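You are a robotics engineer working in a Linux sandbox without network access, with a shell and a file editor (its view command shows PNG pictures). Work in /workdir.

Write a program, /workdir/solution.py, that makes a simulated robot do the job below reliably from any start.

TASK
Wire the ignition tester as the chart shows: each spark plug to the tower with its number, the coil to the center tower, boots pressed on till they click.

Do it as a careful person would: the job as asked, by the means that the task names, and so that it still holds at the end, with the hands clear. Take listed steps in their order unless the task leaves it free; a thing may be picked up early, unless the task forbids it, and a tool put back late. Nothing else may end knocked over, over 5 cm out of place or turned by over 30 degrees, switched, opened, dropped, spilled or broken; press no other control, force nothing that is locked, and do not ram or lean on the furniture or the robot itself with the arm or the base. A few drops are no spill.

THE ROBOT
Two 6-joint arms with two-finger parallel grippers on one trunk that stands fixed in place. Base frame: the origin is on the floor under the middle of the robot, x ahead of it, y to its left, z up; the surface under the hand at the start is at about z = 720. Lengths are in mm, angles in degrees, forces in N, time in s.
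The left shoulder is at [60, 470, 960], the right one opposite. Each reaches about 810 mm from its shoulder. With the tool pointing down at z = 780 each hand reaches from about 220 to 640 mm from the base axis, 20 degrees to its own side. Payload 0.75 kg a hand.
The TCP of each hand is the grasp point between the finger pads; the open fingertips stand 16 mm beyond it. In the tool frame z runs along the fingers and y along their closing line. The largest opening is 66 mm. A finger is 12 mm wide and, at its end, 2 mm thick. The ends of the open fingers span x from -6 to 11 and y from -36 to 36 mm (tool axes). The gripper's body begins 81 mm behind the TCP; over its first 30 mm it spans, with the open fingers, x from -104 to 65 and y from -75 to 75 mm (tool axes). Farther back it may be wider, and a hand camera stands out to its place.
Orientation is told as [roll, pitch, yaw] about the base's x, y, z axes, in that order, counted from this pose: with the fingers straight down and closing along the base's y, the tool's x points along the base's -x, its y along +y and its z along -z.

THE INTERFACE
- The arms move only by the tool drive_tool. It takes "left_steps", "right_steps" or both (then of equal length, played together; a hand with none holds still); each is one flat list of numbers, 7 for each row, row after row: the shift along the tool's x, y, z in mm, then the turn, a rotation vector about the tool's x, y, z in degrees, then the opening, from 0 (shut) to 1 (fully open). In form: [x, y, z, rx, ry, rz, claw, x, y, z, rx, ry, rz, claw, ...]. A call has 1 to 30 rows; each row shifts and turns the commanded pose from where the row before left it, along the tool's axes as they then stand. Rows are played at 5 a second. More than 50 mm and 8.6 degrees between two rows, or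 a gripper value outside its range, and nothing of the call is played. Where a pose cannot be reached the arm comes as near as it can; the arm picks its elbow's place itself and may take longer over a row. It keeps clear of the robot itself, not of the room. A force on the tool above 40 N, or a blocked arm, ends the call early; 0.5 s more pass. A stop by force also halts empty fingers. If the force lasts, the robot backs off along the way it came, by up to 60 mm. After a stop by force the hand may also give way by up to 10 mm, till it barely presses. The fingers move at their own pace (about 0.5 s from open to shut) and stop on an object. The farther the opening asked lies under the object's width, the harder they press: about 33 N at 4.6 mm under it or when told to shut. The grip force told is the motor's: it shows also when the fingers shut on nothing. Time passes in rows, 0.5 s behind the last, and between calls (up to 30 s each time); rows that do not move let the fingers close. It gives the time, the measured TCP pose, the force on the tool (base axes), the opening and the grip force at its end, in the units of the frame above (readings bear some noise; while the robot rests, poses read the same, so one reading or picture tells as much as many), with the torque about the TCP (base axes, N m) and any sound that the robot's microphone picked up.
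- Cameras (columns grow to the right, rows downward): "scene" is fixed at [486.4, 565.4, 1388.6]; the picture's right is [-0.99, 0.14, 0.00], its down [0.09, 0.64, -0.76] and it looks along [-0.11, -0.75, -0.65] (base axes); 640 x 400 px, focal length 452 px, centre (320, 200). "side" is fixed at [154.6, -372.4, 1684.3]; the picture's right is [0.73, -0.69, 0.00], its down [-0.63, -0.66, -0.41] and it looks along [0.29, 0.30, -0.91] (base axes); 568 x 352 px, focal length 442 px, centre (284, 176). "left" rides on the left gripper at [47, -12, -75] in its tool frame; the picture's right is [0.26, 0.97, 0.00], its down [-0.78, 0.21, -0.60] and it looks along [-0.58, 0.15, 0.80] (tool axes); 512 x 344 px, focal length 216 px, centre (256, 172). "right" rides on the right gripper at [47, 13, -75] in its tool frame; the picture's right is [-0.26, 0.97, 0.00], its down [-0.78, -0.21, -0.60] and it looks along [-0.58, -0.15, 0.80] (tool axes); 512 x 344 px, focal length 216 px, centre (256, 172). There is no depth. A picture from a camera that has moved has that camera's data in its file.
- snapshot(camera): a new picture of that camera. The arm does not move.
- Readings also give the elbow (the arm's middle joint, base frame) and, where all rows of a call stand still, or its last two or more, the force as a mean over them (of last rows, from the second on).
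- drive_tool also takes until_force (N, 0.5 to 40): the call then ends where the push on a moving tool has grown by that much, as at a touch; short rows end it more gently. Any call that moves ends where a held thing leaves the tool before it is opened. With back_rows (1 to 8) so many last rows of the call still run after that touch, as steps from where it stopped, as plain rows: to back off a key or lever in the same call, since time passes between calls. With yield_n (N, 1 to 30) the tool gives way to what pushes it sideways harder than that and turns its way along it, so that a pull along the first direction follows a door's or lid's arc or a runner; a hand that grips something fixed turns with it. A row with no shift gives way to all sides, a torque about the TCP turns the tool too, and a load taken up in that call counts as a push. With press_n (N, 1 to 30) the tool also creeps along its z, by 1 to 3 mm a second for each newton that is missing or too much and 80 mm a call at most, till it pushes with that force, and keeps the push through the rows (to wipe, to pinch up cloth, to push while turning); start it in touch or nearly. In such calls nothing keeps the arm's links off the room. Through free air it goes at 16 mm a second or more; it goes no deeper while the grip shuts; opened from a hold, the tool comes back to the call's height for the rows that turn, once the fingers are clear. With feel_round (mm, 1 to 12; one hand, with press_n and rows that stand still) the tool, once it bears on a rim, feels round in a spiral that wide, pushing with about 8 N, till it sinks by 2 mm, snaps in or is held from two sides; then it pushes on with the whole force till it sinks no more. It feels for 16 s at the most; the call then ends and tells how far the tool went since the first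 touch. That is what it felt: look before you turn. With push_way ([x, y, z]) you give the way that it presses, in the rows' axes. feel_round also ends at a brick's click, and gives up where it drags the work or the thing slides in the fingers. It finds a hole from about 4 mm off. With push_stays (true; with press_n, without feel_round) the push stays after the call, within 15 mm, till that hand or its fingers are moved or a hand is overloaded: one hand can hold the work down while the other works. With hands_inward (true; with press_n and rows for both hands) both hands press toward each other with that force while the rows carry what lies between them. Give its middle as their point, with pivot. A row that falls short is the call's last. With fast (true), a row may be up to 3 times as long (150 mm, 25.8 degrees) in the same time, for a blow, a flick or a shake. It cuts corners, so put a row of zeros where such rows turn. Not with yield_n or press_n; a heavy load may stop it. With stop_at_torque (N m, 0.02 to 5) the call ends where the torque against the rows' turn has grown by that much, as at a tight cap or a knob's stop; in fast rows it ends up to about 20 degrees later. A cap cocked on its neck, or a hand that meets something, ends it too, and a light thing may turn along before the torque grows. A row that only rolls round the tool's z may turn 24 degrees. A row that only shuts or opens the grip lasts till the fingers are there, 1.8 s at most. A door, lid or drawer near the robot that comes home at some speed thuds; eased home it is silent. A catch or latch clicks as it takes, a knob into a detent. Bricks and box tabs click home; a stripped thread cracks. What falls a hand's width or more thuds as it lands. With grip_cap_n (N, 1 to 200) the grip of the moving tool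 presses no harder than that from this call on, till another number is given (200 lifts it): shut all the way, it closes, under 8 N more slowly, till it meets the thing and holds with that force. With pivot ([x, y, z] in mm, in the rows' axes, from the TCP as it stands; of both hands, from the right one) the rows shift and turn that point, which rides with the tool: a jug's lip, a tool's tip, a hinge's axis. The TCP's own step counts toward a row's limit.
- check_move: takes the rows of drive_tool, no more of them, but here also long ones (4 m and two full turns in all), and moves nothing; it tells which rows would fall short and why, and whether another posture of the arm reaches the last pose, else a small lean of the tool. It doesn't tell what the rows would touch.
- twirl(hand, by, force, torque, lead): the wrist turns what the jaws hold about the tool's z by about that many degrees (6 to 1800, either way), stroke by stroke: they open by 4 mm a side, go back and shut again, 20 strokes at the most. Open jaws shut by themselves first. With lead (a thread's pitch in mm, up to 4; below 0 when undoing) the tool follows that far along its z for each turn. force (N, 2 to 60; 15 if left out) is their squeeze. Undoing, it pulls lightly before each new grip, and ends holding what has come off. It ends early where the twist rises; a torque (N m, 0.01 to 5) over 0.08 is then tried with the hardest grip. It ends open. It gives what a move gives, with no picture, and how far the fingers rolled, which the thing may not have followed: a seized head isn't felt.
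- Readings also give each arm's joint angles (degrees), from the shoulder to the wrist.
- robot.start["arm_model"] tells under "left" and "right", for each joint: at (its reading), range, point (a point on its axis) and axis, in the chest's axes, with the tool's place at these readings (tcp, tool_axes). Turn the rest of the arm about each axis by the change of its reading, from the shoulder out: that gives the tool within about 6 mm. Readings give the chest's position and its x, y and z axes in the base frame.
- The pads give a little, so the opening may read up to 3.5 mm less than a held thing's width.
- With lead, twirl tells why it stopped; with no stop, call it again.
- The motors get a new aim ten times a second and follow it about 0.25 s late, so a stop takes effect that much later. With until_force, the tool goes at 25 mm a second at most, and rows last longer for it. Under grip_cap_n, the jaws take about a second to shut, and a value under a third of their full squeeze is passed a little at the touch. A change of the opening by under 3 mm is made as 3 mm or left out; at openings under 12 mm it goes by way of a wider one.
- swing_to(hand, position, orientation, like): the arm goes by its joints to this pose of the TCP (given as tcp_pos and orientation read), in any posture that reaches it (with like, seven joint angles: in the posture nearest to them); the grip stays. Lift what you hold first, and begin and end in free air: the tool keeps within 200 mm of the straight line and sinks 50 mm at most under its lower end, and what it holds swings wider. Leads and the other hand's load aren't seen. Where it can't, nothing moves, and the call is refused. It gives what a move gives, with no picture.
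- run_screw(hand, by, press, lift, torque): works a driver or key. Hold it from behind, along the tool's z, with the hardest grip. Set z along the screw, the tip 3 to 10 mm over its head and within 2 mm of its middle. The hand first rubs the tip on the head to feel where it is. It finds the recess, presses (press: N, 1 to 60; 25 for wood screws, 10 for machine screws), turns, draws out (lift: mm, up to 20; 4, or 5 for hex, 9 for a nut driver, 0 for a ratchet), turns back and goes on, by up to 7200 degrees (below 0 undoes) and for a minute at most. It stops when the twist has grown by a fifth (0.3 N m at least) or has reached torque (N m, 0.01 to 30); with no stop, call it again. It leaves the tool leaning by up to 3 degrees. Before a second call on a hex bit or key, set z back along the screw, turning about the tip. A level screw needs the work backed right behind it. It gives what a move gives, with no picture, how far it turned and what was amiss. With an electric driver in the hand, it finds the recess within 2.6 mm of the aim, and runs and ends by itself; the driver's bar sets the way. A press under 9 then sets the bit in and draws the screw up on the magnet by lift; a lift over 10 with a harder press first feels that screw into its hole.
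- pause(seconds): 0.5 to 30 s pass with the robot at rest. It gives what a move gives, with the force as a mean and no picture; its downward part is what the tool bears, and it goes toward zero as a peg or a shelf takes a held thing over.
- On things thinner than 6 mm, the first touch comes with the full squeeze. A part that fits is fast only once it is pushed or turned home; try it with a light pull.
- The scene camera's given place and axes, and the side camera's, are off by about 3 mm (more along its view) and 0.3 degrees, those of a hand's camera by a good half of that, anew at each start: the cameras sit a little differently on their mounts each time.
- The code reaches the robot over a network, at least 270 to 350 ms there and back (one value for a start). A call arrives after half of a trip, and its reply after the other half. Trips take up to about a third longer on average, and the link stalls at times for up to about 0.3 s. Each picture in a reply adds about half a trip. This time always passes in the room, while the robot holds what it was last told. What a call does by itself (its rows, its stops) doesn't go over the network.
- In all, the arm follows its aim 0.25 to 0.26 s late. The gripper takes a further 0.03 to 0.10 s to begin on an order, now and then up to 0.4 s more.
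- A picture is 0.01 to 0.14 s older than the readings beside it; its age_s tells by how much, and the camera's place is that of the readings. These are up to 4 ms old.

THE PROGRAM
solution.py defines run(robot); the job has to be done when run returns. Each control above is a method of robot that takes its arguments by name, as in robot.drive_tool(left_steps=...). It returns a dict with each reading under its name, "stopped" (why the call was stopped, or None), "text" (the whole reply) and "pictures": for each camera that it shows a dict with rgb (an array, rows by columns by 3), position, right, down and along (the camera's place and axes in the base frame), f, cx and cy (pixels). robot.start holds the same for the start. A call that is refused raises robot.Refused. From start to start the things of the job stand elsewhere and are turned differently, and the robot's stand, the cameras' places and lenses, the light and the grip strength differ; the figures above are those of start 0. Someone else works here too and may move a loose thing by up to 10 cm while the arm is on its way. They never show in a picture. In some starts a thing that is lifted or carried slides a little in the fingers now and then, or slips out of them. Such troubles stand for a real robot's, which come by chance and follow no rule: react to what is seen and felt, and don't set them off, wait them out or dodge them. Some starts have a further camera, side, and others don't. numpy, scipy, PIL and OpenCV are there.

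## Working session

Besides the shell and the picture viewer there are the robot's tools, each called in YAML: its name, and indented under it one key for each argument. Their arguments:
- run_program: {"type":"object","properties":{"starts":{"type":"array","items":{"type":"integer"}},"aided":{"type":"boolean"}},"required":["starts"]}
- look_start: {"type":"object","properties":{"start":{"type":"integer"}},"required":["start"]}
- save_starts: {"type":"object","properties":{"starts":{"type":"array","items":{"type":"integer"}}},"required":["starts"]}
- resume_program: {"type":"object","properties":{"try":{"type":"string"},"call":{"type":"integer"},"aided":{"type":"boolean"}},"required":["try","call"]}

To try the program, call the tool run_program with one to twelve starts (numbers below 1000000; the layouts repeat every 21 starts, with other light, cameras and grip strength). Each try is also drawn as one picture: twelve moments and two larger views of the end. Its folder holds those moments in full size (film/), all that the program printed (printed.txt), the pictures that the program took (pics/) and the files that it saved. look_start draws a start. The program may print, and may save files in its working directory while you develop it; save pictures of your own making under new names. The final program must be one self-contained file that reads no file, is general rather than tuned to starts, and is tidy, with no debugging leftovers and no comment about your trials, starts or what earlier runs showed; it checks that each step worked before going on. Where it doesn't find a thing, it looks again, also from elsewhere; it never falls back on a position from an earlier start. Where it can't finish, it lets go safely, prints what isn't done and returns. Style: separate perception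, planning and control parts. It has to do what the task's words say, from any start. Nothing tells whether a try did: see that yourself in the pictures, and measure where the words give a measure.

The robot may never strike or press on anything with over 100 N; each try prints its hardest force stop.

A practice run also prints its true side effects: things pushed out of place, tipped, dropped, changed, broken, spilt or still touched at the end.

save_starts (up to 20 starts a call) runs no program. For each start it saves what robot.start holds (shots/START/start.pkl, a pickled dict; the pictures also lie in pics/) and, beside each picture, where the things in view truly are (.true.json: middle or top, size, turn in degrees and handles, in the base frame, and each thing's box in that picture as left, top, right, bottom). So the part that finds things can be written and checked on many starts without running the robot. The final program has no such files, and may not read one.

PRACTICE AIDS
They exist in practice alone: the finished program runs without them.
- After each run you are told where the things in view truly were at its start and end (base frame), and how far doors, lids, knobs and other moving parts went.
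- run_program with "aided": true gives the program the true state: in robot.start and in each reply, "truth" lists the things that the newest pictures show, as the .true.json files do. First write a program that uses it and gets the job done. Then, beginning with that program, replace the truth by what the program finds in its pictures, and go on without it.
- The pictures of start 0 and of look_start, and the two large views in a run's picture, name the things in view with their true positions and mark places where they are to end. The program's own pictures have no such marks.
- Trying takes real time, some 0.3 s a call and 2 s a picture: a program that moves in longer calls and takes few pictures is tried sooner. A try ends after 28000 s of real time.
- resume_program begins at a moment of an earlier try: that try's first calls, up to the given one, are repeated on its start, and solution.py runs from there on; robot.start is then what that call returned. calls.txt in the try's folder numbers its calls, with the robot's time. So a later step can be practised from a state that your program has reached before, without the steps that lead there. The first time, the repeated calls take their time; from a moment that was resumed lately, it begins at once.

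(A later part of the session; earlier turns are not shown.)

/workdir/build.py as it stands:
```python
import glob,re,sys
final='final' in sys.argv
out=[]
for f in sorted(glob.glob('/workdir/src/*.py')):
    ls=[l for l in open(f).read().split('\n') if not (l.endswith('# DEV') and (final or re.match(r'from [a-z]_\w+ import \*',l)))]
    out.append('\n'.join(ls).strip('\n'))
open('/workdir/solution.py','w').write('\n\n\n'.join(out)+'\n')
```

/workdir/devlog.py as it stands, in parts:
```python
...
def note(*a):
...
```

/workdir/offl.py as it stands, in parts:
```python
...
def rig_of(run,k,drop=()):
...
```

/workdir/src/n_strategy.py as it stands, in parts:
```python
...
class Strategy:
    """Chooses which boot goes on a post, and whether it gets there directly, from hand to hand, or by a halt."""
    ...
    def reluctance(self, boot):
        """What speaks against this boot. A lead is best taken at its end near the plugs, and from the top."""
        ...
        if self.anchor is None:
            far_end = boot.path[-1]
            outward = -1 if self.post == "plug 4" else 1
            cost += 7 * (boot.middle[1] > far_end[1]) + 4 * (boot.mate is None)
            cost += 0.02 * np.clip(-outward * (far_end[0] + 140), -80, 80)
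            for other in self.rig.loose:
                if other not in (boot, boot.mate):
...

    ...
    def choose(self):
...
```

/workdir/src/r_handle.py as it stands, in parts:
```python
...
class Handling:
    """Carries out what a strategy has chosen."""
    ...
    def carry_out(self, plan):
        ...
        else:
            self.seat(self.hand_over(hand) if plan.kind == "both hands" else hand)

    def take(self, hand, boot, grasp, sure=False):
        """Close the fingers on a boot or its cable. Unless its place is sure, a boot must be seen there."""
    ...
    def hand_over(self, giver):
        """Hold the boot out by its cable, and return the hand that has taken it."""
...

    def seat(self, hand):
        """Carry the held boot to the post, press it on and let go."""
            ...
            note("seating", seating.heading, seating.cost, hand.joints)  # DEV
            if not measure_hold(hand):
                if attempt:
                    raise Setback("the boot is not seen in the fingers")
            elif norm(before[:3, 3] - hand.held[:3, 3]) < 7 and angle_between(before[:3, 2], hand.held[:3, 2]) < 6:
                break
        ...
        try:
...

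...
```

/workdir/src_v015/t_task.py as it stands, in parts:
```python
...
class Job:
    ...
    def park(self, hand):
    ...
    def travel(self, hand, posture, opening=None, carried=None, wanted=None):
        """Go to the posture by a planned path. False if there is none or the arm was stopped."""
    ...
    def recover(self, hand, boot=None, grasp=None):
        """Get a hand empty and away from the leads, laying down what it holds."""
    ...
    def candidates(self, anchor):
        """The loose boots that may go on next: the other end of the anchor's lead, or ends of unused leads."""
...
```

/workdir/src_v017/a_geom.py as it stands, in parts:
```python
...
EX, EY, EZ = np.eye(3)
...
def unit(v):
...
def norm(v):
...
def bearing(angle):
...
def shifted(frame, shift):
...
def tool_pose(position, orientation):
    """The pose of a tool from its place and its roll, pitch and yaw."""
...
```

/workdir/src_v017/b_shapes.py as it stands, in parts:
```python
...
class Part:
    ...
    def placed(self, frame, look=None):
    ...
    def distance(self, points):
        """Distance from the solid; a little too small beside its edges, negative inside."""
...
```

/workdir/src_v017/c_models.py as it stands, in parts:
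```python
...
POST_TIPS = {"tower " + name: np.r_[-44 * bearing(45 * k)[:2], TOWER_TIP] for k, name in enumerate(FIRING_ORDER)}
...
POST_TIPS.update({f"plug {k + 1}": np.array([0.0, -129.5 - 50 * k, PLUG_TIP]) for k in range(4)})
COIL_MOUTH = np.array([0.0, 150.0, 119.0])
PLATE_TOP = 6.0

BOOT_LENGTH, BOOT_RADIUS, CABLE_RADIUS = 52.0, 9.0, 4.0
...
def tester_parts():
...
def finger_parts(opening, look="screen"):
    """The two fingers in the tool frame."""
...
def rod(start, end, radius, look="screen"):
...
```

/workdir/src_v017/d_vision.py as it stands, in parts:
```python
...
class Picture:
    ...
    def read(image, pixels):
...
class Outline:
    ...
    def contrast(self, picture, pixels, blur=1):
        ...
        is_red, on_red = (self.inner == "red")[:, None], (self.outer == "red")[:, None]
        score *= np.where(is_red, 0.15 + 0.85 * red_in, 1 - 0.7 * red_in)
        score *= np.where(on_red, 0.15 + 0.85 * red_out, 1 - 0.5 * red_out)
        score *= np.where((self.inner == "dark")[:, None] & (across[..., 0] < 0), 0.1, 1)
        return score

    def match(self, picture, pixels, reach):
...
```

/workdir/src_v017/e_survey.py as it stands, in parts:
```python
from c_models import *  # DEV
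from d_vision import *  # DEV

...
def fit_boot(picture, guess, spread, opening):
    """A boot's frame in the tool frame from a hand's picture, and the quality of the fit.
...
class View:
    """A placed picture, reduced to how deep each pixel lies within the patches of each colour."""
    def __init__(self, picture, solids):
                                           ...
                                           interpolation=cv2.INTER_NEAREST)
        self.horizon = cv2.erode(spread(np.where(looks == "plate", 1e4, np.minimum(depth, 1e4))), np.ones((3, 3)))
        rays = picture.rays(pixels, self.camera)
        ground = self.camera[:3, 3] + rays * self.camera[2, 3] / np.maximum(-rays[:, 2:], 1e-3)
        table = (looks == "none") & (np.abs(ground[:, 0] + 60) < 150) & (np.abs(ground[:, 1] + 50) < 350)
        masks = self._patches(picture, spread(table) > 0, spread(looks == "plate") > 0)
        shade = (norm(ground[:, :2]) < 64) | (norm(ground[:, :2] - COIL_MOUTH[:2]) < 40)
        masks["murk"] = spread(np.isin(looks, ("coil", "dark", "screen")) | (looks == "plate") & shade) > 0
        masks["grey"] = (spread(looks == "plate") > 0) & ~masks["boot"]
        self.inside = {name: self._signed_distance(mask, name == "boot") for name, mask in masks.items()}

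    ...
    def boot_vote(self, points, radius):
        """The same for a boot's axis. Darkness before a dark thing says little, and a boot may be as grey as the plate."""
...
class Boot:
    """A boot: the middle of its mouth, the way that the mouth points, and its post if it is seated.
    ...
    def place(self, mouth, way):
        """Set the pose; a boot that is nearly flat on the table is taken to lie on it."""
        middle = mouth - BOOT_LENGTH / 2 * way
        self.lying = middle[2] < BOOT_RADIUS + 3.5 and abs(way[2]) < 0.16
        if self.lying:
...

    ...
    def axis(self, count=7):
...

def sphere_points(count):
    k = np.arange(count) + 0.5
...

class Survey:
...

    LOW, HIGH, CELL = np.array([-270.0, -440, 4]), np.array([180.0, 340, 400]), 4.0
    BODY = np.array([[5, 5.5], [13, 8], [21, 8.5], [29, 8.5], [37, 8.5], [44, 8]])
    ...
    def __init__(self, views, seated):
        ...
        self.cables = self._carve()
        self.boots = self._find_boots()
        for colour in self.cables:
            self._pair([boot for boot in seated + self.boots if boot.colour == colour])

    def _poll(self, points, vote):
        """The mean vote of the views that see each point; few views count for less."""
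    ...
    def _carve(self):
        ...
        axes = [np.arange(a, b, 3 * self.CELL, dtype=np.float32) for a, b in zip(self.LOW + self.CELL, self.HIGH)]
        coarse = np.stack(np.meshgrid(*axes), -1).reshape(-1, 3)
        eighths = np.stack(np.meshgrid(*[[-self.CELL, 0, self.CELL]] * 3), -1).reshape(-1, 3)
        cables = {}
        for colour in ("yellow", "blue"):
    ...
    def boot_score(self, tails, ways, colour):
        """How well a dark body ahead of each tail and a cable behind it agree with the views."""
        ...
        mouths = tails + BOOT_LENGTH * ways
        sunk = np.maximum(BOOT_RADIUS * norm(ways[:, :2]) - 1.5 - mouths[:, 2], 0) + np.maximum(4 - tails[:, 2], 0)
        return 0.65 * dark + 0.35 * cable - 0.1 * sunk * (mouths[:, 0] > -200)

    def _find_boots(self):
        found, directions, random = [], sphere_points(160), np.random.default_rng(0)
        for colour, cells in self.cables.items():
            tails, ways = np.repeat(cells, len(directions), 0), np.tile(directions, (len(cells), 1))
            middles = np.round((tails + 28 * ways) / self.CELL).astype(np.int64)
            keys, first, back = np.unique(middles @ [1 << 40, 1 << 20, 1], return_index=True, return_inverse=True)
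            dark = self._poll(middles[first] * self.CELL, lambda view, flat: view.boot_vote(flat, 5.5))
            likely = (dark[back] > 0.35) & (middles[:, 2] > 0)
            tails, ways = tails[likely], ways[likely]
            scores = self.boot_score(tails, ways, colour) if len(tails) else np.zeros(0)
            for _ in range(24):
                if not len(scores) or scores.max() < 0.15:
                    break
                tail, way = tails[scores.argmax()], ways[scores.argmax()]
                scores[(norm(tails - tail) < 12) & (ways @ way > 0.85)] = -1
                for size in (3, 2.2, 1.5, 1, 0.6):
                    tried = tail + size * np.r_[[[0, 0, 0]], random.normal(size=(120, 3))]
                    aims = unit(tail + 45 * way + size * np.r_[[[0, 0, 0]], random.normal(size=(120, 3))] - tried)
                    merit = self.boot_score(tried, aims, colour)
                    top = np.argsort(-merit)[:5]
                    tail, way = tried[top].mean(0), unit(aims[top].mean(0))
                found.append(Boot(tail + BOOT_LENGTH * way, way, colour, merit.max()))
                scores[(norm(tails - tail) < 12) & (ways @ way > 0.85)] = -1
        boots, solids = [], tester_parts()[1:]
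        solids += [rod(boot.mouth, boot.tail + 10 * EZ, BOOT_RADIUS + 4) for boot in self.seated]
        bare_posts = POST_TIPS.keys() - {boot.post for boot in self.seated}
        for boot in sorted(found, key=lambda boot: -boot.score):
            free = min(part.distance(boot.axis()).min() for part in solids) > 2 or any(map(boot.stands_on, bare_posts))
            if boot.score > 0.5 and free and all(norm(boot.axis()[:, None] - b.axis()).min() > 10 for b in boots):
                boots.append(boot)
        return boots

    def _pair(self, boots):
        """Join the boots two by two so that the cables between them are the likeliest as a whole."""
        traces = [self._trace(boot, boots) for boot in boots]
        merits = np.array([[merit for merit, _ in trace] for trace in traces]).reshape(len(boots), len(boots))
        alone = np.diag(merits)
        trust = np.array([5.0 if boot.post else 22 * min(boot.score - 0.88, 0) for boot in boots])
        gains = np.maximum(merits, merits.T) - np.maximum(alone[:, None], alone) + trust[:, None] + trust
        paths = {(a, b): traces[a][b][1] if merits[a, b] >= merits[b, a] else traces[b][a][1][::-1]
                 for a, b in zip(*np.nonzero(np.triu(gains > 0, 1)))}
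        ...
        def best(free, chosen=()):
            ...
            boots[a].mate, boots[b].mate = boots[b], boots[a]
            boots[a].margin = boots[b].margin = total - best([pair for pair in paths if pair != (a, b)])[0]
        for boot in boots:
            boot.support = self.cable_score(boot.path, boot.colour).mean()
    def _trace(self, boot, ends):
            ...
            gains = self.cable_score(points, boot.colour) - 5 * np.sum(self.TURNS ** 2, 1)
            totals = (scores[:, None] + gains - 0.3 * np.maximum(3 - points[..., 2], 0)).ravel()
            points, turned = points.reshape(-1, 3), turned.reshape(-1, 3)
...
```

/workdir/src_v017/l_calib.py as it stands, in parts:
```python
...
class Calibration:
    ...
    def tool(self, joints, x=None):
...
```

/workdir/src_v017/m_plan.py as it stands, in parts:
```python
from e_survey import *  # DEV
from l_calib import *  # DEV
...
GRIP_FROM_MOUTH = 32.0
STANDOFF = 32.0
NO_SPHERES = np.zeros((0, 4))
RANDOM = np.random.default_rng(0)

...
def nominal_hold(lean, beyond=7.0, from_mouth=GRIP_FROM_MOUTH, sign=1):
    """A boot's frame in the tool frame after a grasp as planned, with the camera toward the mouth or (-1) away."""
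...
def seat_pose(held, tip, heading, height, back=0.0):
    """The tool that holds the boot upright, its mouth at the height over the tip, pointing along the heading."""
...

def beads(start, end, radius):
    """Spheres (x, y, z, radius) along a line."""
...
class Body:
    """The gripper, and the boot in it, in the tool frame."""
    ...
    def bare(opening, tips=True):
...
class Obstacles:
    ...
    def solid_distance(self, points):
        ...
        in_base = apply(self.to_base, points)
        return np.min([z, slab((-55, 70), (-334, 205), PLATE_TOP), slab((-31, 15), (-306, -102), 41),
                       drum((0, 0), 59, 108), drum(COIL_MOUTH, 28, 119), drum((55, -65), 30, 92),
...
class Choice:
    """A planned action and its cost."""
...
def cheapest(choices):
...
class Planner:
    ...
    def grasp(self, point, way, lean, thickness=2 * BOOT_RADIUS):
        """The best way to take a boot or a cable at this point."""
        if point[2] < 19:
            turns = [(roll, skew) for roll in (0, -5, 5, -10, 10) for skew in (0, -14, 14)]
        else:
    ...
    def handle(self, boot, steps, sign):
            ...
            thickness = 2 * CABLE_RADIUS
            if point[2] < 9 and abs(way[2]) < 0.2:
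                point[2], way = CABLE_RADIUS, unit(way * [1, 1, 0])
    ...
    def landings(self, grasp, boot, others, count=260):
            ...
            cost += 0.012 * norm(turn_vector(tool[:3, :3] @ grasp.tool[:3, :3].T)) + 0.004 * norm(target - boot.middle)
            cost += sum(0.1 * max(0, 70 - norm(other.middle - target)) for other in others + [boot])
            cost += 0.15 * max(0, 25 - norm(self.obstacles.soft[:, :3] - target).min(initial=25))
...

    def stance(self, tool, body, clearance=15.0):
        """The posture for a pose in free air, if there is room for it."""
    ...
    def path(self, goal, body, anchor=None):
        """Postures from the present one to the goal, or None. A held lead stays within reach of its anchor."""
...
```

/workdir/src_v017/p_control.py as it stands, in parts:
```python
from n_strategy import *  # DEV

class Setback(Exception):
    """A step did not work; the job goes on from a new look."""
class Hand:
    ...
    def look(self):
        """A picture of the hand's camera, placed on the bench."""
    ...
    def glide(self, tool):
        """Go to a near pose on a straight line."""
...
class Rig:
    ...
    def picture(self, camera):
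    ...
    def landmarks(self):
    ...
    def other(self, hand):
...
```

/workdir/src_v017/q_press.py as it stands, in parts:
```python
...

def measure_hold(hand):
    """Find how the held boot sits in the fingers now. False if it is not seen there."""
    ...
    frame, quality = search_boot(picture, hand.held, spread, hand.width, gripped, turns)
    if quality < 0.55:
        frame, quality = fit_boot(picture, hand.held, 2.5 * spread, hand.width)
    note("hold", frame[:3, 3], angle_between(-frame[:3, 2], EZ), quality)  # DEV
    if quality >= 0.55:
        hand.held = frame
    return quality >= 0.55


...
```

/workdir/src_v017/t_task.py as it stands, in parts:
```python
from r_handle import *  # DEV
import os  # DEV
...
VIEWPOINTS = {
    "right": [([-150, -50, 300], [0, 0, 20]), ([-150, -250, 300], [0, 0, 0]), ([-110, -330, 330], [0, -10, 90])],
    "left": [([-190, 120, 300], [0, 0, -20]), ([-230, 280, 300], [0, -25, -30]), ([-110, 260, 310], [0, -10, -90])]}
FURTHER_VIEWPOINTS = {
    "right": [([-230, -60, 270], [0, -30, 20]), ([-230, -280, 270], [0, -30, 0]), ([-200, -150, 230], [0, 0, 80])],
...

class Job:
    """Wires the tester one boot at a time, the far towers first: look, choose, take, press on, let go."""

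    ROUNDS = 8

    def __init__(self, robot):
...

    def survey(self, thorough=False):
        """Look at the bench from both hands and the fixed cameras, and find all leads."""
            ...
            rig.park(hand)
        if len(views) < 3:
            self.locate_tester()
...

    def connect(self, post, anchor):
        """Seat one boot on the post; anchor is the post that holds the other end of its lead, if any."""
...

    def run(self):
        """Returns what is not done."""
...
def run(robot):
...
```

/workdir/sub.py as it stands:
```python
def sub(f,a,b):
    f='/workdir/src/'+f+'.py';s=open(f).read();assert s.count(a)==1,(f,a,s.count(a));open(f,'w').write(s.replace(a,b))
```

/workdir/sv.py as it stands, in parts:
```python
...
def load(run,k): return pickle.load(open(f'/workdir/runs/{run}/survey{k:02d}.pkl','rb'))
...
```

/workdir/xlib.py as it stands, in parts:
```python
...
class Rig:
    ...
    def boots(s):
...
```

```bash
cd /workdir && export OMP_NUM_THREADS=1 OPENBLAS_NUM_THREADS=1 && python - <<'EOF'
from sub import sub
sub('c_models','PLATE_TOP = 6.0','PLATE_TOP, TABLE_EDGE = 6.0, -230.0')
sub('d_vision','''        score *= np.where(is_red, 0.15 + 0.85 * red_in, 1 - 0.7 * red_in)
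        score *= np.where(on_red, 0.15 + 0.85 * red_out, 1 - 0.5 * red_out)
        score *= np.where((self.inner == "dark")[:, None] & (across[..., 0] < 0), 0.1, 1)
        return score
''','''        hue = np.where(is_red, 0.15 + 0.85 * red_in, 1 - 0.7 * red_in)
        hue *= np.where(on_red, 0.15 + 0.85 * red_out, 1 - 0.5 * red_out)
        return score * np.where((self.inner == "dark")[:, None], np.where(across[..., 0] < 0, 0.1, 1), hue)
''')
sub('e_survey','''        self.horizon = cv2.erode(spread(np.where(looks == "plate", 1e4, np.minimum(depth, 1e4))), np.ones((3, 3)))
        rays = picture.rays(pixels, self.camera)
        ground = self.camera[:3, 3] + rays * self.camera[2, 3] / np.maximum(-rays[:, 2:], 1e-3)
''','''        eye, rays = self.camera[:3, 3], picture.rays(pixels, self.camera)
        ground = eye + rays * eye[2] / np.maximum(-rays[:, 2:], 1e-3)
        off_table = ground[:, 0] < TABLE_EDGE
        depth = np.minimum(np.where(looks == "plate", np.inf, depth), np.where(off_table, 1e4, norm(ground - eye) + 25))
        self.horizon = cv2.erode(spread(depth), np.ones((3, 3)))
''')
sub('e_survey','''        masks["murk"] = spread(np.isin(looks, ("coil", "dark", "screen")) | (looks == "plate") & shade) > 0
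''','''        murk = np.isin(looks, ("coil", "dark", "screen")) | (looks == "plate") & shade
        broad = cv2.morphologyEx(masks["dark"].astype(np.uint8), cv2.MORPH_OPEN, np.ones((25, 25), np.uint8))
        masks["murk"] = spread(murk) + spread(off_table) * broad > 0
''')
sub('e_survey','''self.lying = middle[2] < BOOT_RADIUS + 3.5 and abs(way[2]) < 0.16''','''self.lying = middle[2] < BOOT_RADIUS + 3.5 and abs(way[2]) < 0.16 and middle[0] > TABLE_EDGE''')
sub('e_survey','''    LOW, HIGH, CELL = np.array([-270.0, -440, 4]), np.array([180.0, 340, 400]), 4.0''','''    LOW, HIGH, CELL = np.array([-378.0, -524, -128]), np.array([180.0, 376, 380]), 4.0''')
sub('e_survey','''        self.boots = self._find_boots()
        for colour in self.cables:
            self._pair([boot for boot in seated + self.boots if boot.colour == colour])
''','''        self.boots = []
        self._admit(self._find_boots(), 0.5)
        self._pair_all()
        lone = [boot for boot in seated + self.boots if boot.mate is None and boot.score > 0.8 and boot.support > 0.6]
        self.boots = [boot for boot in self.boots if boot.mate or boot.score > 0.8]
        if self._admit([self._end_of(boot) for boot in lone], 0.1):
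            self._pair_all()
        self.boots = [boot for boot in self.boots if boot.mate or boot.score > 0.8]
''')
sub('e_survey','''        coarse = np.stack(np.meshgrid(*axes), -1).reshape(-1, 3)
''','''        coarse = np.stack(np.meshgrid(*axes), -1).reshape(-1, 3)
        coarse = coarse[depth_in_table(coarse) < 0]
''')
sub('e_survey','''        sunk = np.maximum(BOOT_RADIUS * norm(ways[:, :2]) - 1.5 - mouths[:, 2], 0) + np.maximum(4 - tails[:, 2], 0)
        return 0.65 * dark + 0.35 * cable - 0.1 * sunk * (mouths[:, 0] > -200)
''','''        lowest = [mouths - np.outer(BOOT_RADIUS * norm(ways[:, :2]) - 1.5, EZ), tails - 4 * EZ]
        return 0.65 * dark + 0.35 * cable - 0.1 * np.maximum(depth_in_table(np.array(lowest)), 0).sum(0)
''')
s=open('src/e_survey.py').read()
a=s.index('    def _find_boots');b=s.index('    def _pair(')
s=s[:a]+'''    def _find_boots(self):
        """Places where a boot seems to sit on the end of a cable."""
        directions = sphere_points(160)
        for colour, cells in self.cables.items():
            tails, ways = np.repeat(cells, len(directions), 0), np.tile(directions, (len(cells), 1))
            middles = np.round((tails + 28 * ways) / self.CELL).astype(np.int64)
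            keys, first, back = np.unique(middles @ [1 << 40, 1 << 20, 1], return_index=True, return_inverse=True)
            dark = self._poll(middles[first] * self.CELL, lambda view, flat: view.boot_vote(flat, 5.5))
            likely = (dark[back] > 0.35) & (depth_in_table(middles * self.CELL) < 0)
            tails, ways = tails[likely], ways[likely]
            scores = self.boot_score(tails, ways, colour) if len(tails) else np.zeros(0)
            for _ in range(24):
                if not len(scores) or scores.max() < 0.15:
                    break
                tail, way = tails[scores.argmax()], ways[scores.argmax()]
                boot = self._settle(tail, way, colour, (3, 2.2, 1.5, 1, 0.6))
                for tail, way in ((tail, way), (boot.tail, boot.way)):
                    scores[(norm(tails - tail) < 12) & (ways @ way > 0.85)] = -1
                yield boot

    def _settle(self, tail, way, colour, steps):
        """The best boot near this one, by random steps of these sizes."""
        random = np.random.default_rng(0)
        for size in steps:
            jitter = lambda: size * np.r_[[[0, 0, 0]], random.normal(size=(120, 3))]
            tails = tail + jitter()
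            ways = unit(tail + 45 * way + jitter() - tails)
            merit = self.boot_score(tails, ways, colour)
            top = np.argsort(-merit)[:5]
            tail, way = tails[top].mean(0), unit(ways[top].mean(0))
        return Boot(tail + BOOT_LENGTH * way, way, colour, merit.max())

    def _end_of(self, boot):
        """A boot that cannot be made out by itself lies where the cable of this one ends."""
        return self._settle(boot.path[-1], unit(boot.path[-1] - boot.path[-5]), boot.colour, (1.5, 1, 0.6))

    def _admit(self, found, least_score):
        """Add the best of these boots that have room beside the tester and each other. True if there are any."""
        solids = tester_parts()[1:] + [rod(boot.mouth, boot.tail + 10 * EZ, BOOT_RADIUS + 4) for boot in self.seated]
        bare_posts, count = POST_TIPS.keys() - {boot.post for boot in self.seated}, len(self.boots)
        for boot in sorted((boot for boot in found if boot.score > least_score), key=lambda boot: -boot.score):
            free = min(part.distance(boot.axis()).min() for part in solids) > 2 or any(map(boot.stands_on, bare_posts))
            if free and all(norm(boot.axis()[:, None] - other.axis()).min() > 10 for other in self.boots):
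                self.boots.append(boot)
        return len(self.boots) > count

    def _pair_all(self):
        for colour in self.cables:
            self._pair([boot for boot in self.seated + self.boots if boot.colour == colour])

'''+s[b:]
s=s.replace("0.3 * np.maximum(3 - points[..., 2], 0)","0.3 * np.maximum(depth_in_table(points - 3 * EZ), 0)")
s=s.replace('''def sphere_points(''','''def depth_in_table(points):
    """Positive under the table's top, leaving some doubt about where its edge is."""
    return np.minimum(-points[..., 2], points[..., 0] - TABLE_EDGE - 15)


def sphere_points(''')
open('src/e_survey.py','w').write(s)
EOF
python build.py; sed -i 's/w=View(p,marks);w.horizon=v\[.horizon.\].astype(np.float32)/w=View(p,marks);w.horizon=np.minimum(w.horizon,v["horizon"].astype(np.float32))/' rs.py; python rs.py 017_start16:6,7,8,9 017_start2:6,7,8,9 017_start13:1,7,8,15,16,17 017_start9:7,8,9,10 2>&1 | sed 's/np.float64//g' | cut -c1-220
```

```text
start16 6 2.6s paired 4/4 min score 0.89 min margin 12 anchor [('center tower', None, 0, 0.65)] blue 0 odd []
start16 7 2.6s paired 3/3 min score 0.91 min margin 11 anchor [('center tower', None, 0, 0.65), ('plug 4', [-254.0, -437.0, -29.0], 16, 0.97)] blue 0 odd []
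start16 8 4.4s paired 3/3 min score 0.94 min margin 9 anchor [('center tower', None, 0, 0.67), ('plug 4', [-254.0, -437.0, -29.0], 16, 0.97)] blue 0 odd []
start16 9 4.4s paired 3/3 min score 0.94 min margin 4 anchor [('center tower', None, 0, 0.77), ('plug 4', [-253.0, -437.0, -26.0], 16, 0.98)] blue 0 odd []
start2 6 3.0s paired 4/4 min score 0.87 min margin 10 anchor [] blue 17 odd []
start2 7 3.2s paired 3/3 min score 0.80 min margin 12 anchor [('plug 4', [-252.0, -438.0, -29.0], 15, 0.84)] blue 21 odd []
start2 8 5.3s paired 3/3 min score 0.89 min margin 11 anchor [('plug 4', [-253.0, -439.0, -29.0], 16, 0.93)] blue 21 odd []
start2 9 5.1s paired 3/3 min score 0.88 min margin 11 anchor [('plug 4', [-252.0, -437.0, -27.0], 16, 0.94)] blue 19 odd []
start13 1 3.5s paired 9/9 min score 0.89 min margin 1 anchor [] blue 16 odd [([-247.0, 93.0, -25.0], 0.86)]
start13 7 3.5s paired 3/3 min score 0.79 min margin 3 anchor [('plug 4', [-260.0, -153.0, -40.0], 3, 0.97)] blue 21 odd [([-259.0, -162.0, -51.0], 0.89)]
start13 8 5.2s paired 3/3 min score 0.84 min margin 7 anchor [('plug 4', [-259.0, -152.0, -36.0], 7, 0.96)] blue 20 odd []
start13 15 3.8s paired 3/3 min score 0.81 min margin 6 anchor [('plug 4', [-257.0, -158.0, -40.0], 6, 0.99)] blue 17 odd []
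start13 16 4.1s paired 2/2 min score 0.87 min margin 17 anchor [('plug 4', [-61.0, 70.0, 16.0], 17, 0.95), ('plug 1', [-72.0, 55.0, 26.0], 17, 0.96)] blue 20 odd []
start13 17 5.4s paired 2/2 min score 0.80 min margin 15 anchor [('plug 4', [-61.0, 63.0, 16.0], 15, 0.94), ('plug 1', [-72.0, 56.0, 26.0], 17, 0.96)] blue 20 odd []
start9 7 4.2s paired 3/3 min score 0.38 min margin 6 anchor [('center tower', None, 0, 0.81), ('plug 4', [-29.0, -53.0, 33.0], 6, 0.95)] blue 0 odd []
start9 8 4.7s paired 3/3 min score 0.59 min margin 2 anchor [('plug 4', [-29.0, -54.0, 29.0], 2, 0.94)] blue 7 odd []
start9 9 4.9s paired 3/3 min score 0.63 min margin 2 anchor [('center tower', None, 0, 0.81), ('plug 4', [-17.0, -60.0, 28.0], 2, 0.94)] blue 0 odd []
start9 10 5.0s paired 3/3 min score 0.60 min margin 2 anchor [('center tower', None, 0, 0.85), ('plug 4', [-28.0, -52.0, 31.0], 2, 0.95)] blue 0 odd []
```

```bash
cd /workdir && export OMP_NUM_THREADS=1 OPENBLAS_NUM_THREADS=1 && python - <<'EOF'
from sub import sub
sub('c_models','''COIL_MOUTH = ''','''CHART = {"coil": "center tower", **{f"plug {k}": f"tower {k}" for k in "1234"}}
COIL_MOUTH = ''')
sub('e_survey','''        lone = [boot for boot in seated + self.boots if boot.mate is None and boot.score > 0.8 and boot.support > 0.6]
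        self.boots = [boot for boot in self.boots if boot.mate or boot.score > 0.8]
        if self._admit([self._end_of(boot) for boot in lone], 0.1):
            self._pair_all()
        self.boots = [boot for boot in self.boots if boot.mate or boot.score > 0.8]
''','''        lone = [boot for boot in seated + self.boots if boot.mate is None and boot.support > 0.6]
        if self._admit([self._end_of(boot) for boot in lone], 0.1):
            self._pair_all()
''')
sub('e_survey','''        for colour in self.cables:
            self._pair([boot for boot in self.seated + self.boots if boot.colour == colour])
''','''        """Pair the boots, and drop the doubtful ones that find no mate."""
        for colour in self.cables:
            self._pair([boot for boot in self.seated + self.boots if boot.colour == colour])
        self.boots = [boot for boot in self.boots if boot.mate or boot.score > 0.8 and not self._is_double(boot)]

    def _is_double(self, boot):
        """Whether this is no more than a second, worse sighting of a boot that has its mate."""
        return not (boot.mate or boot.post) and any(b.mate and norm(b.tail - boot.tail) < 25 for b in self.boots)
''')
sub('e_survey','''        paths = {(a, b)''','''        wired = np.array([[CHART.get(a.post, "") == b.post for a in boots] for b in boots])
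        wired |= wired.T
        gains = np.where(wired, 50, np.where(wired.any(0) | wired.any(0)[:, None], 0, gains))
        paths = {(a, b)''')
sub('e_survey','''            boots[a].margin = boots[b].margin = total - best([pair for pair in paths if pair != (a, b)])[0]
''','''        rivals = [pair for pair in paths if not any(self._is_double(boots[k]) for k in pair)]
        for a, b in pairs:
            boots[a].margin = boots[b].margin = total - best([pair for pair in rivals if pair != (a, b)])[0]
''')
# planner
sub('m_plan','''        return np.min([z, slab((-55, 70)''','''        return np.min([most(z, TABLE_EDGE - 12 - x), slab((-55, 70)''')
sub('m_plan','''        if point[2] < 19:
''','''        if point[2] < 19 and point[0] > TABLE_EDGE:
''')
sub('m_plan','''            if point[2] < 9 and abs(way[2]) < 0.2:''','''            if point[2] < 9 and abs(way[2]) < 0.2 and point[0] > TABLE_EDGE:''')
sub('m_plan','''def beads(''','''def bad_footing(post_place, end):
    """How awkwardly a free end may come to rest, as its lead arches from a post toward it and springs in or out."""
    x, y = (post_place[:2] + np.outer(ARCH_SPANS, unit(np.subtract(end, post_place)[:2]))).T
    off_table = np.maximum(TABLE_EDGE + 30 - x, 0) + np.maximum(-400 - y, 0)
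    by_tester = np.clip(x + 105, 0, 100) * np.where(np.abs(y + 20) < 60, 1.0, 0.4)
    return np.mean(0.25 * off_table + 0.1 * by_tester)


def trailed(end, way_points):
    """Where a lead's free end is dragged as the other one is raised from the first point and goes by the rest."""
    end, way_points = end[:2], np.array(way_points)[:, :2]
    for leg, (start, goal) in enumerate(zip(way_points, way_points[1:])):
        lengths = np.linspace(ARCH_SPANS[-1] if leg else norm(start - end), ARCH_SPANS[-1], 8)
        for held, length in zip(np.linspace(start, goal, 8), lengths):
            end = held + unit(end - held) * min(norm(end - held), length)
    return np.r_[end, 0]


def detours(boot, post):
    """Points by which a loose lead's boot may go to the post, costed by where its other end will stay."""
    tip = POST_TIPS[post]
    vias = [tip + [x, y, 0] for x in range(0, -211, -30) for y in (0, -40, -80)]
    costs = [bad_footing(tip, trailed(boot.mate.middle, [boot.middle, via, tip])) for via in vias]
    return sorted((Choice(cost + 0.004 * norm(via - tip) + 0.3 * (via != tip).any(), via=via)
                   for cost, via in zip(costs, vias)), key=lambda detour: detour.cost)


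def beads(''')
sub('m_plan','''STANDOFF = 32.0
''','''STANDOFF = 32.0
ARCH_SPANS = (230.0, 280.0, 330.0)
''')
sub('m_plan','''            cost += sum(0.1 * max(0, 70''','''            cost += bad_footing(mate.middle, target) if mate and mate.post else 0
            cost += sum(0.1 * max(0, 70''')
sub('m_plan','''    def stance(self, tool''','''    def hover(self, held, place, near):
        """A posture, not far from the given one, in which the held boot is upright over the place."""
        body, tools = Body.bare(25.0), [seat_pose(held, place, heading, 30) for heading in range(-180, 180, 15)]
        stances = filter(None, (self.stance(tool, body) for tool in tools))
        return cheapest(Choice(stance.cost + 0.015 * np.abs(stance.posture - near).sum(), posture=stance.posture)
                        for stance in stances)

    def glances(self, target):
        """Up to three postures in which the camera looks at the target from different sides."""
        body, chosen = Body.bare(66.0), []
        options = [(self.stance(tool_pose(np.r_[target[:2], 0] + EZ * height - 110 * bearing(yaw), [0, -15, yaw]), body), yaw)
                   for yaw in range(-180, 180, 30) for height in (210, 290)]
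        for stance, yaw in sorted((option for option in options if option[0]), key=lambda option: option[0].cost):
            if len(chosen) < 3 and all(bearing(yaw) @ bearing(other) < 0.6 for _, other in chosen):
                chosen.append((stance, yaw))
        return [stance for stance, _ in sorted(chosen, key=lambda option: option[1])]

    def stance(self, tool''')
# strategy
sub('n_strategy','''            far_end = boot.path[-1]
            outward = -1 if self.post == "plug 4" else 1
            cost += 7 * (boot.middle[1] > far_end[1]) + 4 * (boot.mate is None)
            cost += 0.02 * np.clip(-outward * (far_end[0] + 140), -80, 80)
''','''            far_end = boot.path[-1]
            cost += 12 * (boot.middle[1] > far_end[1]) + (detours(boot, self.post)[0].cost if boot.mate else 8)
            cost += 0.02 * np.clip(-140 - far_end[0], -80, 80) * (self.post != "plug 4")
''')
sub('r_handle','''        else:
            self.seat(self.hand_over(hand) if plan.kind == "both hands" else hand)
''','''        elif plan.kind == "both hands":
            self.seat(self.hand_over(hand))
        else:
            self.trail(hand)
            self.seat(hand)
''')
sub('r_handle','''    def seat(self, hand):''','''    def trail(self, hand):
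        """Go the way that leaves the lead's free end on the open table."""
        boot, post = hand.boot, self.strategy.post
        planner = self.rig.planner(hand, carried=boot)
        seating = planner.seating(hand.held, post)
        for detour in detours(boot, post) if seating and boot.mate and not boot.mate.post else ():
            if norm(detour.via - POST_TIPS[post]) < 1:
                break
            hover = planner.hover(hand.held, detour.via, seating.posture)
            if hover and hover.cost < 6:
                note("detour", detour.via, detour.cost, hover.cost, trailed(boot.mate.middle, [boot.middle, detour.via, POST_TIPS[post]]))  # DEV
                self.rig.travel(hand, hover.posture)
                break

    def seat(self, hand):''')
sub('q_press','''    if quality < 0.55:
        frame, quality = fit_boot(picture, hand.held, 2.5 * spread, hand.width)
''','''    if quality < 0.55:
        wider = fit_boot(picture, hand.held, 2.5 * spread, hand.width)
        frame, quality = wider if wider[1] > quality + 0.1 else (frame, quality)
''')
sub('q_press','''    if quality >= 0.55:
        hand.held = frame
    return quality >= 0.55
''','''    if quality > least_quality:
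        hand.held = frame
    return quality > least_quality
''')
sub('q_press','def measure_hold(hand):','def measure_hold(hand, least_quality=0.5):')
sub('r_handle','''            if not measure_hold(hand):
                if attempt:
                    raise Setback("the boot is not seen in the fingers")
''','''            if not measure_hold(hand, 0.5 - 0.1 * attempt):
                if attempt == 2:
                    raise Setback("the boot is not seen in the fingers")
                hand.glide(shifted(hand.tool, EZ * 20 - 25 * bearing(seating.heading + 50 * attempt)))
                measure_hold(hand)
''')
# task
s=open('src/t_task.py').read()
a=s.index('FURTHER_VIEWPOINTS = {');b=s.index('class Job')
s=s[:a]+'LEAD_ENDS = [(-140, -300), (-140, 150)]\n\n\n'+s[b:]
a=s.index('    def survey(');b=s.index('        if len(views) < 3')
s=s[:a]+'''    def survey(self, targets=()):
        """Look at the bench from both hands and the fixed cameras, more closely at the targets, and find all leads."""
        rig, views = self.rig, []
        for hand in sorted(rig.hands, key=lambda hand: hand.is_parked):
            rig.park(rig.other(hand))
            planner, body = rig.planner(hand), Body.bare(hand.WIDEST)
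            stances = [cheapest(planner.stance(tool_pose(np.add(position, shift), orientation), body)
                                for shift in ([0, 0, 0], [-40, 0, 10], [-40, 0, 50]))
                       for position, orientation in VIEWPOINTS[hand.side]]
            for stance in stances + [stance for target in targets for stance in planner.glances(target)]:
                if stance and rig.travel(hand, stance.posture, opening=hand.WIDEST):
                    picture = hand.look()
                    if picture.placed or views and stance not in stances and hand.calibration.views >= 6:
                        solids = [part.placed(picture.tool) for part in finger_parts(hand.width)]
                        views.append(View(picture, rig.landmarks() + solids + rig.other(hand).solids()))
            rig.park(hand)
'''+s[b:]
a=s.index('    def connect(');b=s.index('    def run(self)')
s=s[:a]+'''    def find_plan(self, strategy):
        """Survey the bench and choose what to do; look again from other sides while the boot is in doubt."""
        targets, rig = [], self.rig
        for looks in range(1, self.LOOKS + 1):
            self.survey(targets)
            boots = strategy.candidates()
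            plan = strategy.choose() if any(boot.score > 0.7 or looks > 1 for boot in boots) else None
            if plan:
                note("plan", strategy.post, plan.hand.side, plan.boot.middle.round(), plan.kind, plan.cost, plan.landing.landed.middle if hasattr(plan, "landing") else "", plan.grasp.point)  # DEV
                return plan
            note("LOOK AGAIN", strategy.post, len(boots))  # DEV
            targets = [rig.seated[strategy.anchor].path[-1]] if strategy.anchor else []
            targets = targets + LEAD_ENDS if looks > 1 or not targets else targets
        print(f"{strategy.post}: the boot for it is " + ("out of reach" if boots else "not found"))

    def connect(self, post, anchor):
        """Seat one boot on the post; anchor is the post that holds the other end of its lead, if any."""
        strategy = Strategy(self.rig, post, anchor)
        handling = Handling(self.rig, strategy)
        for _ in range(self.ROUNDS):
            try:
                plan = self.find_plan(strategy)
                if plan is None:
                    break
                handling.carry_out(plan)
            except (Setback, self.rig.robot.Refused) as setback:
                print(f"{post}: {setback}")
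                note("SETBACK", post, setback)  # DEV
                handling.recover()
            if post in self.rig.seated:
                break

'''+s[b:]
s=s.replace("    ROUNDS = 8\n","    ROUNDS, LOOKS = 6, 3\n")
open('src/t_task.py','w').write(s)
EOF
python build.py; python rs.py 017_start16:6,7 017_start13:1,7,16 017_start9:7,8,9,10 2>&1 | sed 's/np.float64//g' | cut -c1-220;  python offl.py "017_start16:7:tower 4:plug 4" "017_start13:7:tower 4:plug 4" "017_start13:17:tower 4:plug 4" "017_start9:8:tower 4:plug 4" "017_start16:6:plug 4:" "017_start13:1:plug 3:" "017_start9:1:plug 3:" 2>&1 | sed 's/  */ /g' | cut -c1-200
```

```text
start16 6 2.4s paired 4/4 min score 0.89 min margin 12 anchor [] blue 50 odd []
start16 7 2.3s paired 3/3 min score 0.91 min margin 11 anchor [('plug 4', [-254.0, -437.0, -29.0], 16, 0.97)] blue 50 odd []
start13 1 3.1s paired 9/9 min score 0.89 min margin 11 anchor [] blue 16 odd []
start13 7 3.1s paired 3/3 min score 0.79 min margin 10 anchor [('plug 4', [-260.0, -153.0, -40.0], 16, 0.97)] blue 50 odd []
start13 16 3.7s paired 2/2 min score 0.87 min margin 17 anchor [('plug 4', [-61.0, 70.0, 16.0], 17, 0.95), ('plug 1', [-72.0, 55.0, 26.0], 17, 0.96)] blue 50 odd []
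start9 7 3.9s paired 3/3 min score 0.38 min margin 6 anchor [('plug 4', [-29.0, -53.0, 33.0], 6, 0.95)] blue 50 odd []
start9 8 4.4s paired 3/3 min score 0.59 min margin 10 anchor [('plug 4', [-29.0, -54.0, 29.0], 10, 0.94)] blue 50 odd []
start9 9 4.3s paired 3/3 min score 0.63 min margin 10 anchor [('plug 4', [-17.0, -60.0, 28.0], 10, 0.94)] blue 50 odd []
start9 10 4.3s paired 3/3 min score 0.60 min margin 10 anchor [('plug 4', [-28.0, -52.0, 31.0], 10, 0.95)] blue 50 odd []
== 017_start16:7:tower 4:plug 4
 seatings [3. 3.5 3.7 3.7] []
 option direct right [-254. -437. -29.] 3.99 grasp 0.47 48 32.0 1 32.0 rel 0.5
('direct', 'right', np.float64(4.0)) 0.5s
== 017_start13:7:tower 4:plug 4
 seatings [2.9 3.6 4.7 4.9] [8.7 9.9]
 option both hands right [-260. -153. -40.] 14.42 grasp 2.61 60 100.0 1 22.0 rel 0.13
('both hands', 'right', np.float64(14.4)) 5.5s
== 017_start13:17:tower 4:plug 4
 seatings [3. 3.6 4.7 5.5] [ 8.9 10. ]
 option halt right [-61. 63. 16.] 15.86 grasp 4.92 85 132.0 -1 16.0 rel 1.98
('halt', 'right', np.float64(15.9)) 6.7s
== 017_start9:8:tower 4:plug 4
 seatings [3. 3.7 4.4 5.3] [7.8 5.2 5. 8.3]
 option both hands right [-29. -54. 29.] 15.72 grasp 4.18 60 100.0 1 16.0 rel 4.08
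('both hands', 'right', np.float64(15.7)) 7.5s
== 017_start16:6:plug 4:
 seatings [1.6 1.4 1.2 1. ] []
 option direct right [-200. -355. 9.] 2.3 grasp 0.29 60 32.0 1 32.0 rel 0.85
 option direct right [ -74. -265. 9.] 6.64 grasp 3.71 54 32.0 1 32.0 rel 1.51
 option direct right [-187. 96. 9.] 29.97 grasp 0.78 60 32.0 1 32.0 rel 28.03
 option direct right [-96. 185. 12.] 34.54 grasp 1.42 54 32.0 1 32.0 rel 31.69
('direct', 'right', np.float64(2.3)) 1.1s
== 017_start13:1:plug 3:
 seatings [1.2 1.2 1.2 1. ] []
 option direct right [-138. -349. 9.] 2.62 grasp 0.24 54 32.0 1 32.0 rel 1.2
 option direct right [ -85. -278. 9.] 3.94 grasp 1.42 54 32.0 1 32.0 rel 1.34
 option direct right [-159. -228. 9.] 4.1 grasp 1.45 54 32.0 1 32.0 rel 1.47
 option direct right [-183. -340. 9.] 3.88 grasp 0.23 54 32.0 1 32.0 rel 2.46
 option direct right [-131. 100. 9.] 25.48 grasp 1.95 66 32.0 1 32.0 rel 22.48
 option direct right [-245. 103. -1.] 28.5 grasp 4.05 48 32.0 1 40.0 rel 23.28
('direct', 'right', np.float64(2.6)) 2.0s
== 017_start9:1:plug 3:
 seatings [1.2 1.2 1.2 1. ] []
 option direct right [ -88. -258. 9.] 2.84 grasp 0.62 60 32.0 1 32.0 rel 1.0
 option direct right [-148. -270. 14.] 2.49 grasp 0.23 66 32.0 1 32.0 rel 1.23
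 option direct right [-114. -325. 9.] 2.97 grasp 0.65 66 32.0 1 32.0 rel 1.29
 option direct right [-180. -325. 9.] 2.98 grasp 0.64 66 32.0 1 32.0 rel 1.31
 option direct right [-113. 125. 9.] 35.66 grasp 12.98 60 32.0 1 32.0 rel 21.46
 option direct right [-181. 124. 9.] 26.66 grasp 0.38 60 32.0 1 32.0 rel 25.06
('direct', 'right', np.float64(2.5)) 1.4s
```

```bash
cd /workdir && export OMP_NUM_THREADS=1 OPENBLAS_NUM_THREADS=1 && cat > t33.py <<'EOF'
from offl import *
r=rig_of('017_start9',1)
for h in r.hands:
    p=r.planner(h)
    for tg in [(-140,-300),(-140,150),(-260,-150),(-250,-440),(-30,-54),(80,-160)]:
        t=time.time();g=p.glances(np.array(tg,float));print(h.side,tg,[(s.tool[:3,3].round().astype(int).tolist(),round(s.cost,1)) for s in g],'%.1f'%(time.time()-t))
h=r.hands[0];held=nominal_hold(56)
for post in('plug 3','plug 2','plug 4','plug 1'):
  for b in r.loose:
    if b.colour=='yellow' and b.middle[1]<0:
        p=r.planner(h,carried=b);s=p.seating(held,post);d=detours(b,post)[0];hv=p.hover(held,d.via,s.posture)
        print(post,b.middle.round(),b.mate.middle.round(),'via',d.via[:2],round(d.cost,1),'end',trailed(b.mate.middle,[b.middle,d.via,POST_TIPS[post]]).round()[:2],hv and round(hv.cost,1))
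EOF
python t33.py 2>&1 | sed 's/np.float64//g;s/  */ /g'
```

```text
right (-140, -300) [([-140, -190, 290], (0.5)), ([-235, -245, 290], (0.4)), ([-235, -355, 290], (0.2))] 0.0
right (-140, 150) [([-195, 55, 210], (0.2))] 0.0
right (-260, -150) [([-370, -150, 290], (0.4)), ([-315, -245, 290], (0.2)), ([-205, -245, 290], (0.5))] 0.0
right (-250, -440) [([-305, -345, 290], (0.5)), ([-360, -440, 290], (0.1)), ([-305, -535, 290], (0.6))] 0.0
right (-30, -54) [([-125, 1, 210], (3.6)), ([-125, -109, 290], (0.1)), ([-30, -164, 290], (0.4))] 0.0
right (80, -160) [([-15, -105, 210], (1.5)), ([-15, -215, 290], (0.2))] 0.0
left (-140, -300) [] 0.0
left (-140, 150) [([-140, 260, 290], (0.5)), ([-235, 205, 290], (0.2)), ([-235, 95, 290], (0.4))] 0.0
left (-260, -150) [([-315, -55, 210], (0.1))] 0.0
left (-250, -440) [] 0.0
left (-30, -54) [([-85, 41, 210], (0.2))] 0.0
left (80, -160) [] 0.0
plug 3 [-148. -270. 14.] [-149. 180. 9.] via [ 0. -229.5] 0.6 end [-125. 76.] 0.9
plug 3 [ -88. -258. 9.] [-106. 191. 9.] via [-180. -309.5] 1.2 end [-121. 15.] 2.4
plug 3 [-180. -325. 9.] [-181. 124. 9.] via [ 0. -229.5] 0.0 end [-159. 60.] 0.9
plug 3 [-114. -325. 9.] [-113. 125. 9.] via [-180. -309.5] 1.1 end [-124. 16.] 2.4
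plug 2 [-148. -270. 14.] [-149. 180. 9.] via [ 0. -179.5] 0.4 end [-134. 122.] 0.8
plug 2 [ -88. -258. 9.] [-106. 191. 9.] via [ 0. -179.5] 1.0 end [-95. 136.] 0.8
plug 2 [-180. -325. 9.] [-181. 124. 9.] via [ 0. -179.5] 0.0 end [-170. 103.] 0.8
plug 2 [-114. -325. 9.] [-113. 125. 9.] via [ 0. -179.5] 0.9 end [-113. 125.] 0.8
plug 4 [-148. -270. 14.] [-149. 180. 9.] via [ -60. -359.5] 0.7 end [-124. -36.] 1.5
plug 4 [ -88. -258. 9.] [-106. 191. 9.] via [-180. -359.5] 1.1 end [-124. -34.] 2.3
plug 4 [-180. -325. 9.] [-181. 124. 9.] via [ 0. -279.5] 0.0 end [-149. 15.] 0.9
plug 4 [-114. -325. 9.] [-113. 125. 9.] via [-180. -359.5] 1.1 end [-128. -34.] 2.3
plug 1 [-148. -270. 14.] [-149. 180. 9.] via [ 0. -129.5] 0.1 end [-144. 168.] 1.2
plug 1 [ -88. -258. 9.] [-106. 191. 9.] via [ 0. -129.5] 0.7 end [-104. 184.] 1.2
plug 1 [-180. -325. 9.] [-181. 124. 9.] via [ 0. -129.5] 0.0 end [-181. 124.] 1.2
plug 1 [-114. -325. 9.] [-113. 125. 9.] via [ 0. -129.5] 0.2 end [-113. 125.] 1.2
```

```bash
cd /workdir && export OMP_NUM_THREADS=1 OPENBLAS_NUM_THREADS=1 && cat > t34.py <<'EOF'
# first-end carries: path of the TCP and where the free end came to rest
import re,sys,glob
from solution import *
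from sv import load
np.set_printoptions(precision=0,suppress=True,linewidth=220)
for run in sys.argv[1:]:
    k=0;L=open(f'runs/{run}/log.txt').read().split('\n');cur=None
    for l in L:
        w=l.split()
        if len(w)<3: continue
        if w[1]=='boot' and w[2]=='0': k+=1
        if w[1]=='plan':
            if cur and cur.get('paths') is not None:
                S=load(run,cur['k']);mid=cur['mid'];b=min(S['boots'],key=lambda b:norm(b.middle-mid));c=S['cal'][0]
                m=[b for b in load(run,cur['k']+1)['boots'] if b.post==cur['post']]
                P=[];
                for nodes in cur['paths']:
                    P+=[c.tool(np.array(a)+(np.array(b_)-np.array(a))*t)[:3,3] for a,b_ in zip(nodes,nodes[1:]) for t in(.5,1)]
                e=m and (m[0].mate.middle if m[0].mate else m[0].path[-1])
                print(run[4:],cur['post'],'from',mid[:2],'far',b.mate and b.mate.middle[:2],'top',int(max(p[2] for p in P)),'minx',int(min(p[0] for p in P)),'miny',int(min(p[1] for p in P)),'head',cur.get('h'),'-> pred',b.mate and trailed(b.mate.middle,[mid,POST_TIPS[cur['post']]])[:2],'got',e)
            cur=dict(post=w[2]+' '+w[3],k=k,mid=np.array([float(x) for x in re.findall(r'-?\d+\.?\d*',l.split('[')[1])[:3]])) if w[2]=='plug' else None
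        if cur and w[1]=='width': cur['paths']=[];cur['on']=True
        if cur and cur.get('on') and w[1]=='path': cur['paths'].append([eval('['+x.split(']')[0]+']') for x in l.split('[')[1:]])
        if cur and w[1]=='seating': cur['on']=False;cur['h']=int(float(w[2]))
EOF
python t34.py 017_start{15,16,2,13,9,20} 015_start{0,1,8} 2>&1 | sed 's/\. / /g;s/\.\]/]/g;s/  */ /g' | sort -k2,3 -s
```

```text
 ~~~^^^^^^^^^^^^^^^^^
 File "/workdir/t34.py", line 20, in <module>
Traceback (most recent call last):
ValueError: max() iterable argument is empty
start15 plug 1 from [-163 163] far [-149 -285] top 202 minx -274 miny -162 head -9 -> pred [-149 -285] got [ -86 -419 24]
start16 plug 1 from [-96 186] far [ -74 -264] top 215 minx -181 miny -134 head -13 -> pred [ -74 -264] got [ -84 -421 25]
start2 plug 1 from [ -79 -270] far [-86 182] top 192 minx -151 miny -247 head -10 -> pred [-86 182] got [-70 166 25]
start13 plug 1 from [ -85 -279] far [-83 171] top 261 minx -201 miny -263 head -11 -> pred [-83 171] got [-63 62 50]
start9 plug 1 from [-181 125] far [-181 -326] top 146 minx -239 miny -129 head -1 -> pred [-181 -326] got [-169 -367 25]
start20 plug 1 from [ -85 -291] far [-66 159] top 140 minx -230 miny -255 head 18 -> pred [-66 159] got [-41 200 23]
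start15 plug 2 from [-130 -361] far [-113 89] top 145 minx -109 miny -254 head -2 -> pred [-113 89] got [-75 113 25]
start16 plug 2 from [-148 -270] far [-148 180] top 196 minx -153 miny -267 head 22 -> pred [-133 123] got [-107 72 26]
start2 plug 2 from [-159 -242] far [-172 207] top 197 minx -147 miny -200 head 20 -> pred [-146 117] got [-116 99 25]
start13 plug 2 from [-159 -228] far [-199 219] top 147 minx -190 miny -235 head 7 -> pred [-160 109] got [-91 107 25]
start9 plug 2 from [-114 -325] far [-116 125] top 200 minx -171 miny -280 head 6 -> pred [-116 125] got [-59 118 25]
start20 plug 2 from [-160 -223] far [-170 228] top 168 minx -172 miny -196 head 13 -> pred [-140 119] got [-85 110 25]
start15 plug 3 from [ -93 -258] far [-76 191] top 227 minx -105 miny -241 head 28 -> pred [-67 94] got [-75 81 25]
start16 plug 3 from [-109 -342] far [-115 108] top 227 minx -118 miny -324 head 23 -> pred [-109 82] got [-80 35 26]
start2 plug 3 from [-126 -347] far [-120 104] top 156 minx -173 miny -286 head 9 -> pred [-114 80] got [-94 58 25]
start13 plug 3 from [-138 -349] far [-131 99] top 150 minx -180 miny -333 head 104 -> pred [-124 76] got [-91 74 25]
start9 plug 3 from [ -88 -258] far [-106 191] top 146 minx -124 miny -229 head 1 -> pred [-88 88] got [-42 103 57]
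start20 plug 3 from [-146 -314] far [-123 135] top 146 minx -176 miny -283 head 26 -> pred [-112 81] got [-101 61 25]
start15 plug 4 from [-199 -364] far [-203 85] top 167 minx -256 miny -357 head 22 -> pred [-172 2] got [-156 -15 25]
start16 plug 4 from [-187 97] far [-200 -355] top 170 minx -148 miny -278 head -17 -> pred [-200 -355] got [-231 -426 5]
start2 plug 4 from [-191 96] far [-201 -355] top 188 minx -179 miny -302 head -20 -> pred [-201 -355] got [-230 -429 4]
start13 plug 4 from [-183 -341] far [-245 104] top 146 minx -162 miny -313 head 33 -> pred [-192 -11] got [-239 -160 5]
start9 plug 4 from [-148 -270] far [-149 180] top 296 minx -173 miny -287 head 26 -> pred [-116 29] got [-24 -58 58]
start20 plug 4 from [-198 -365] far [-193 84] top 222 minx -181 miny -346 head 31 -> pred [-166 6] got [-88 -53 26]
```

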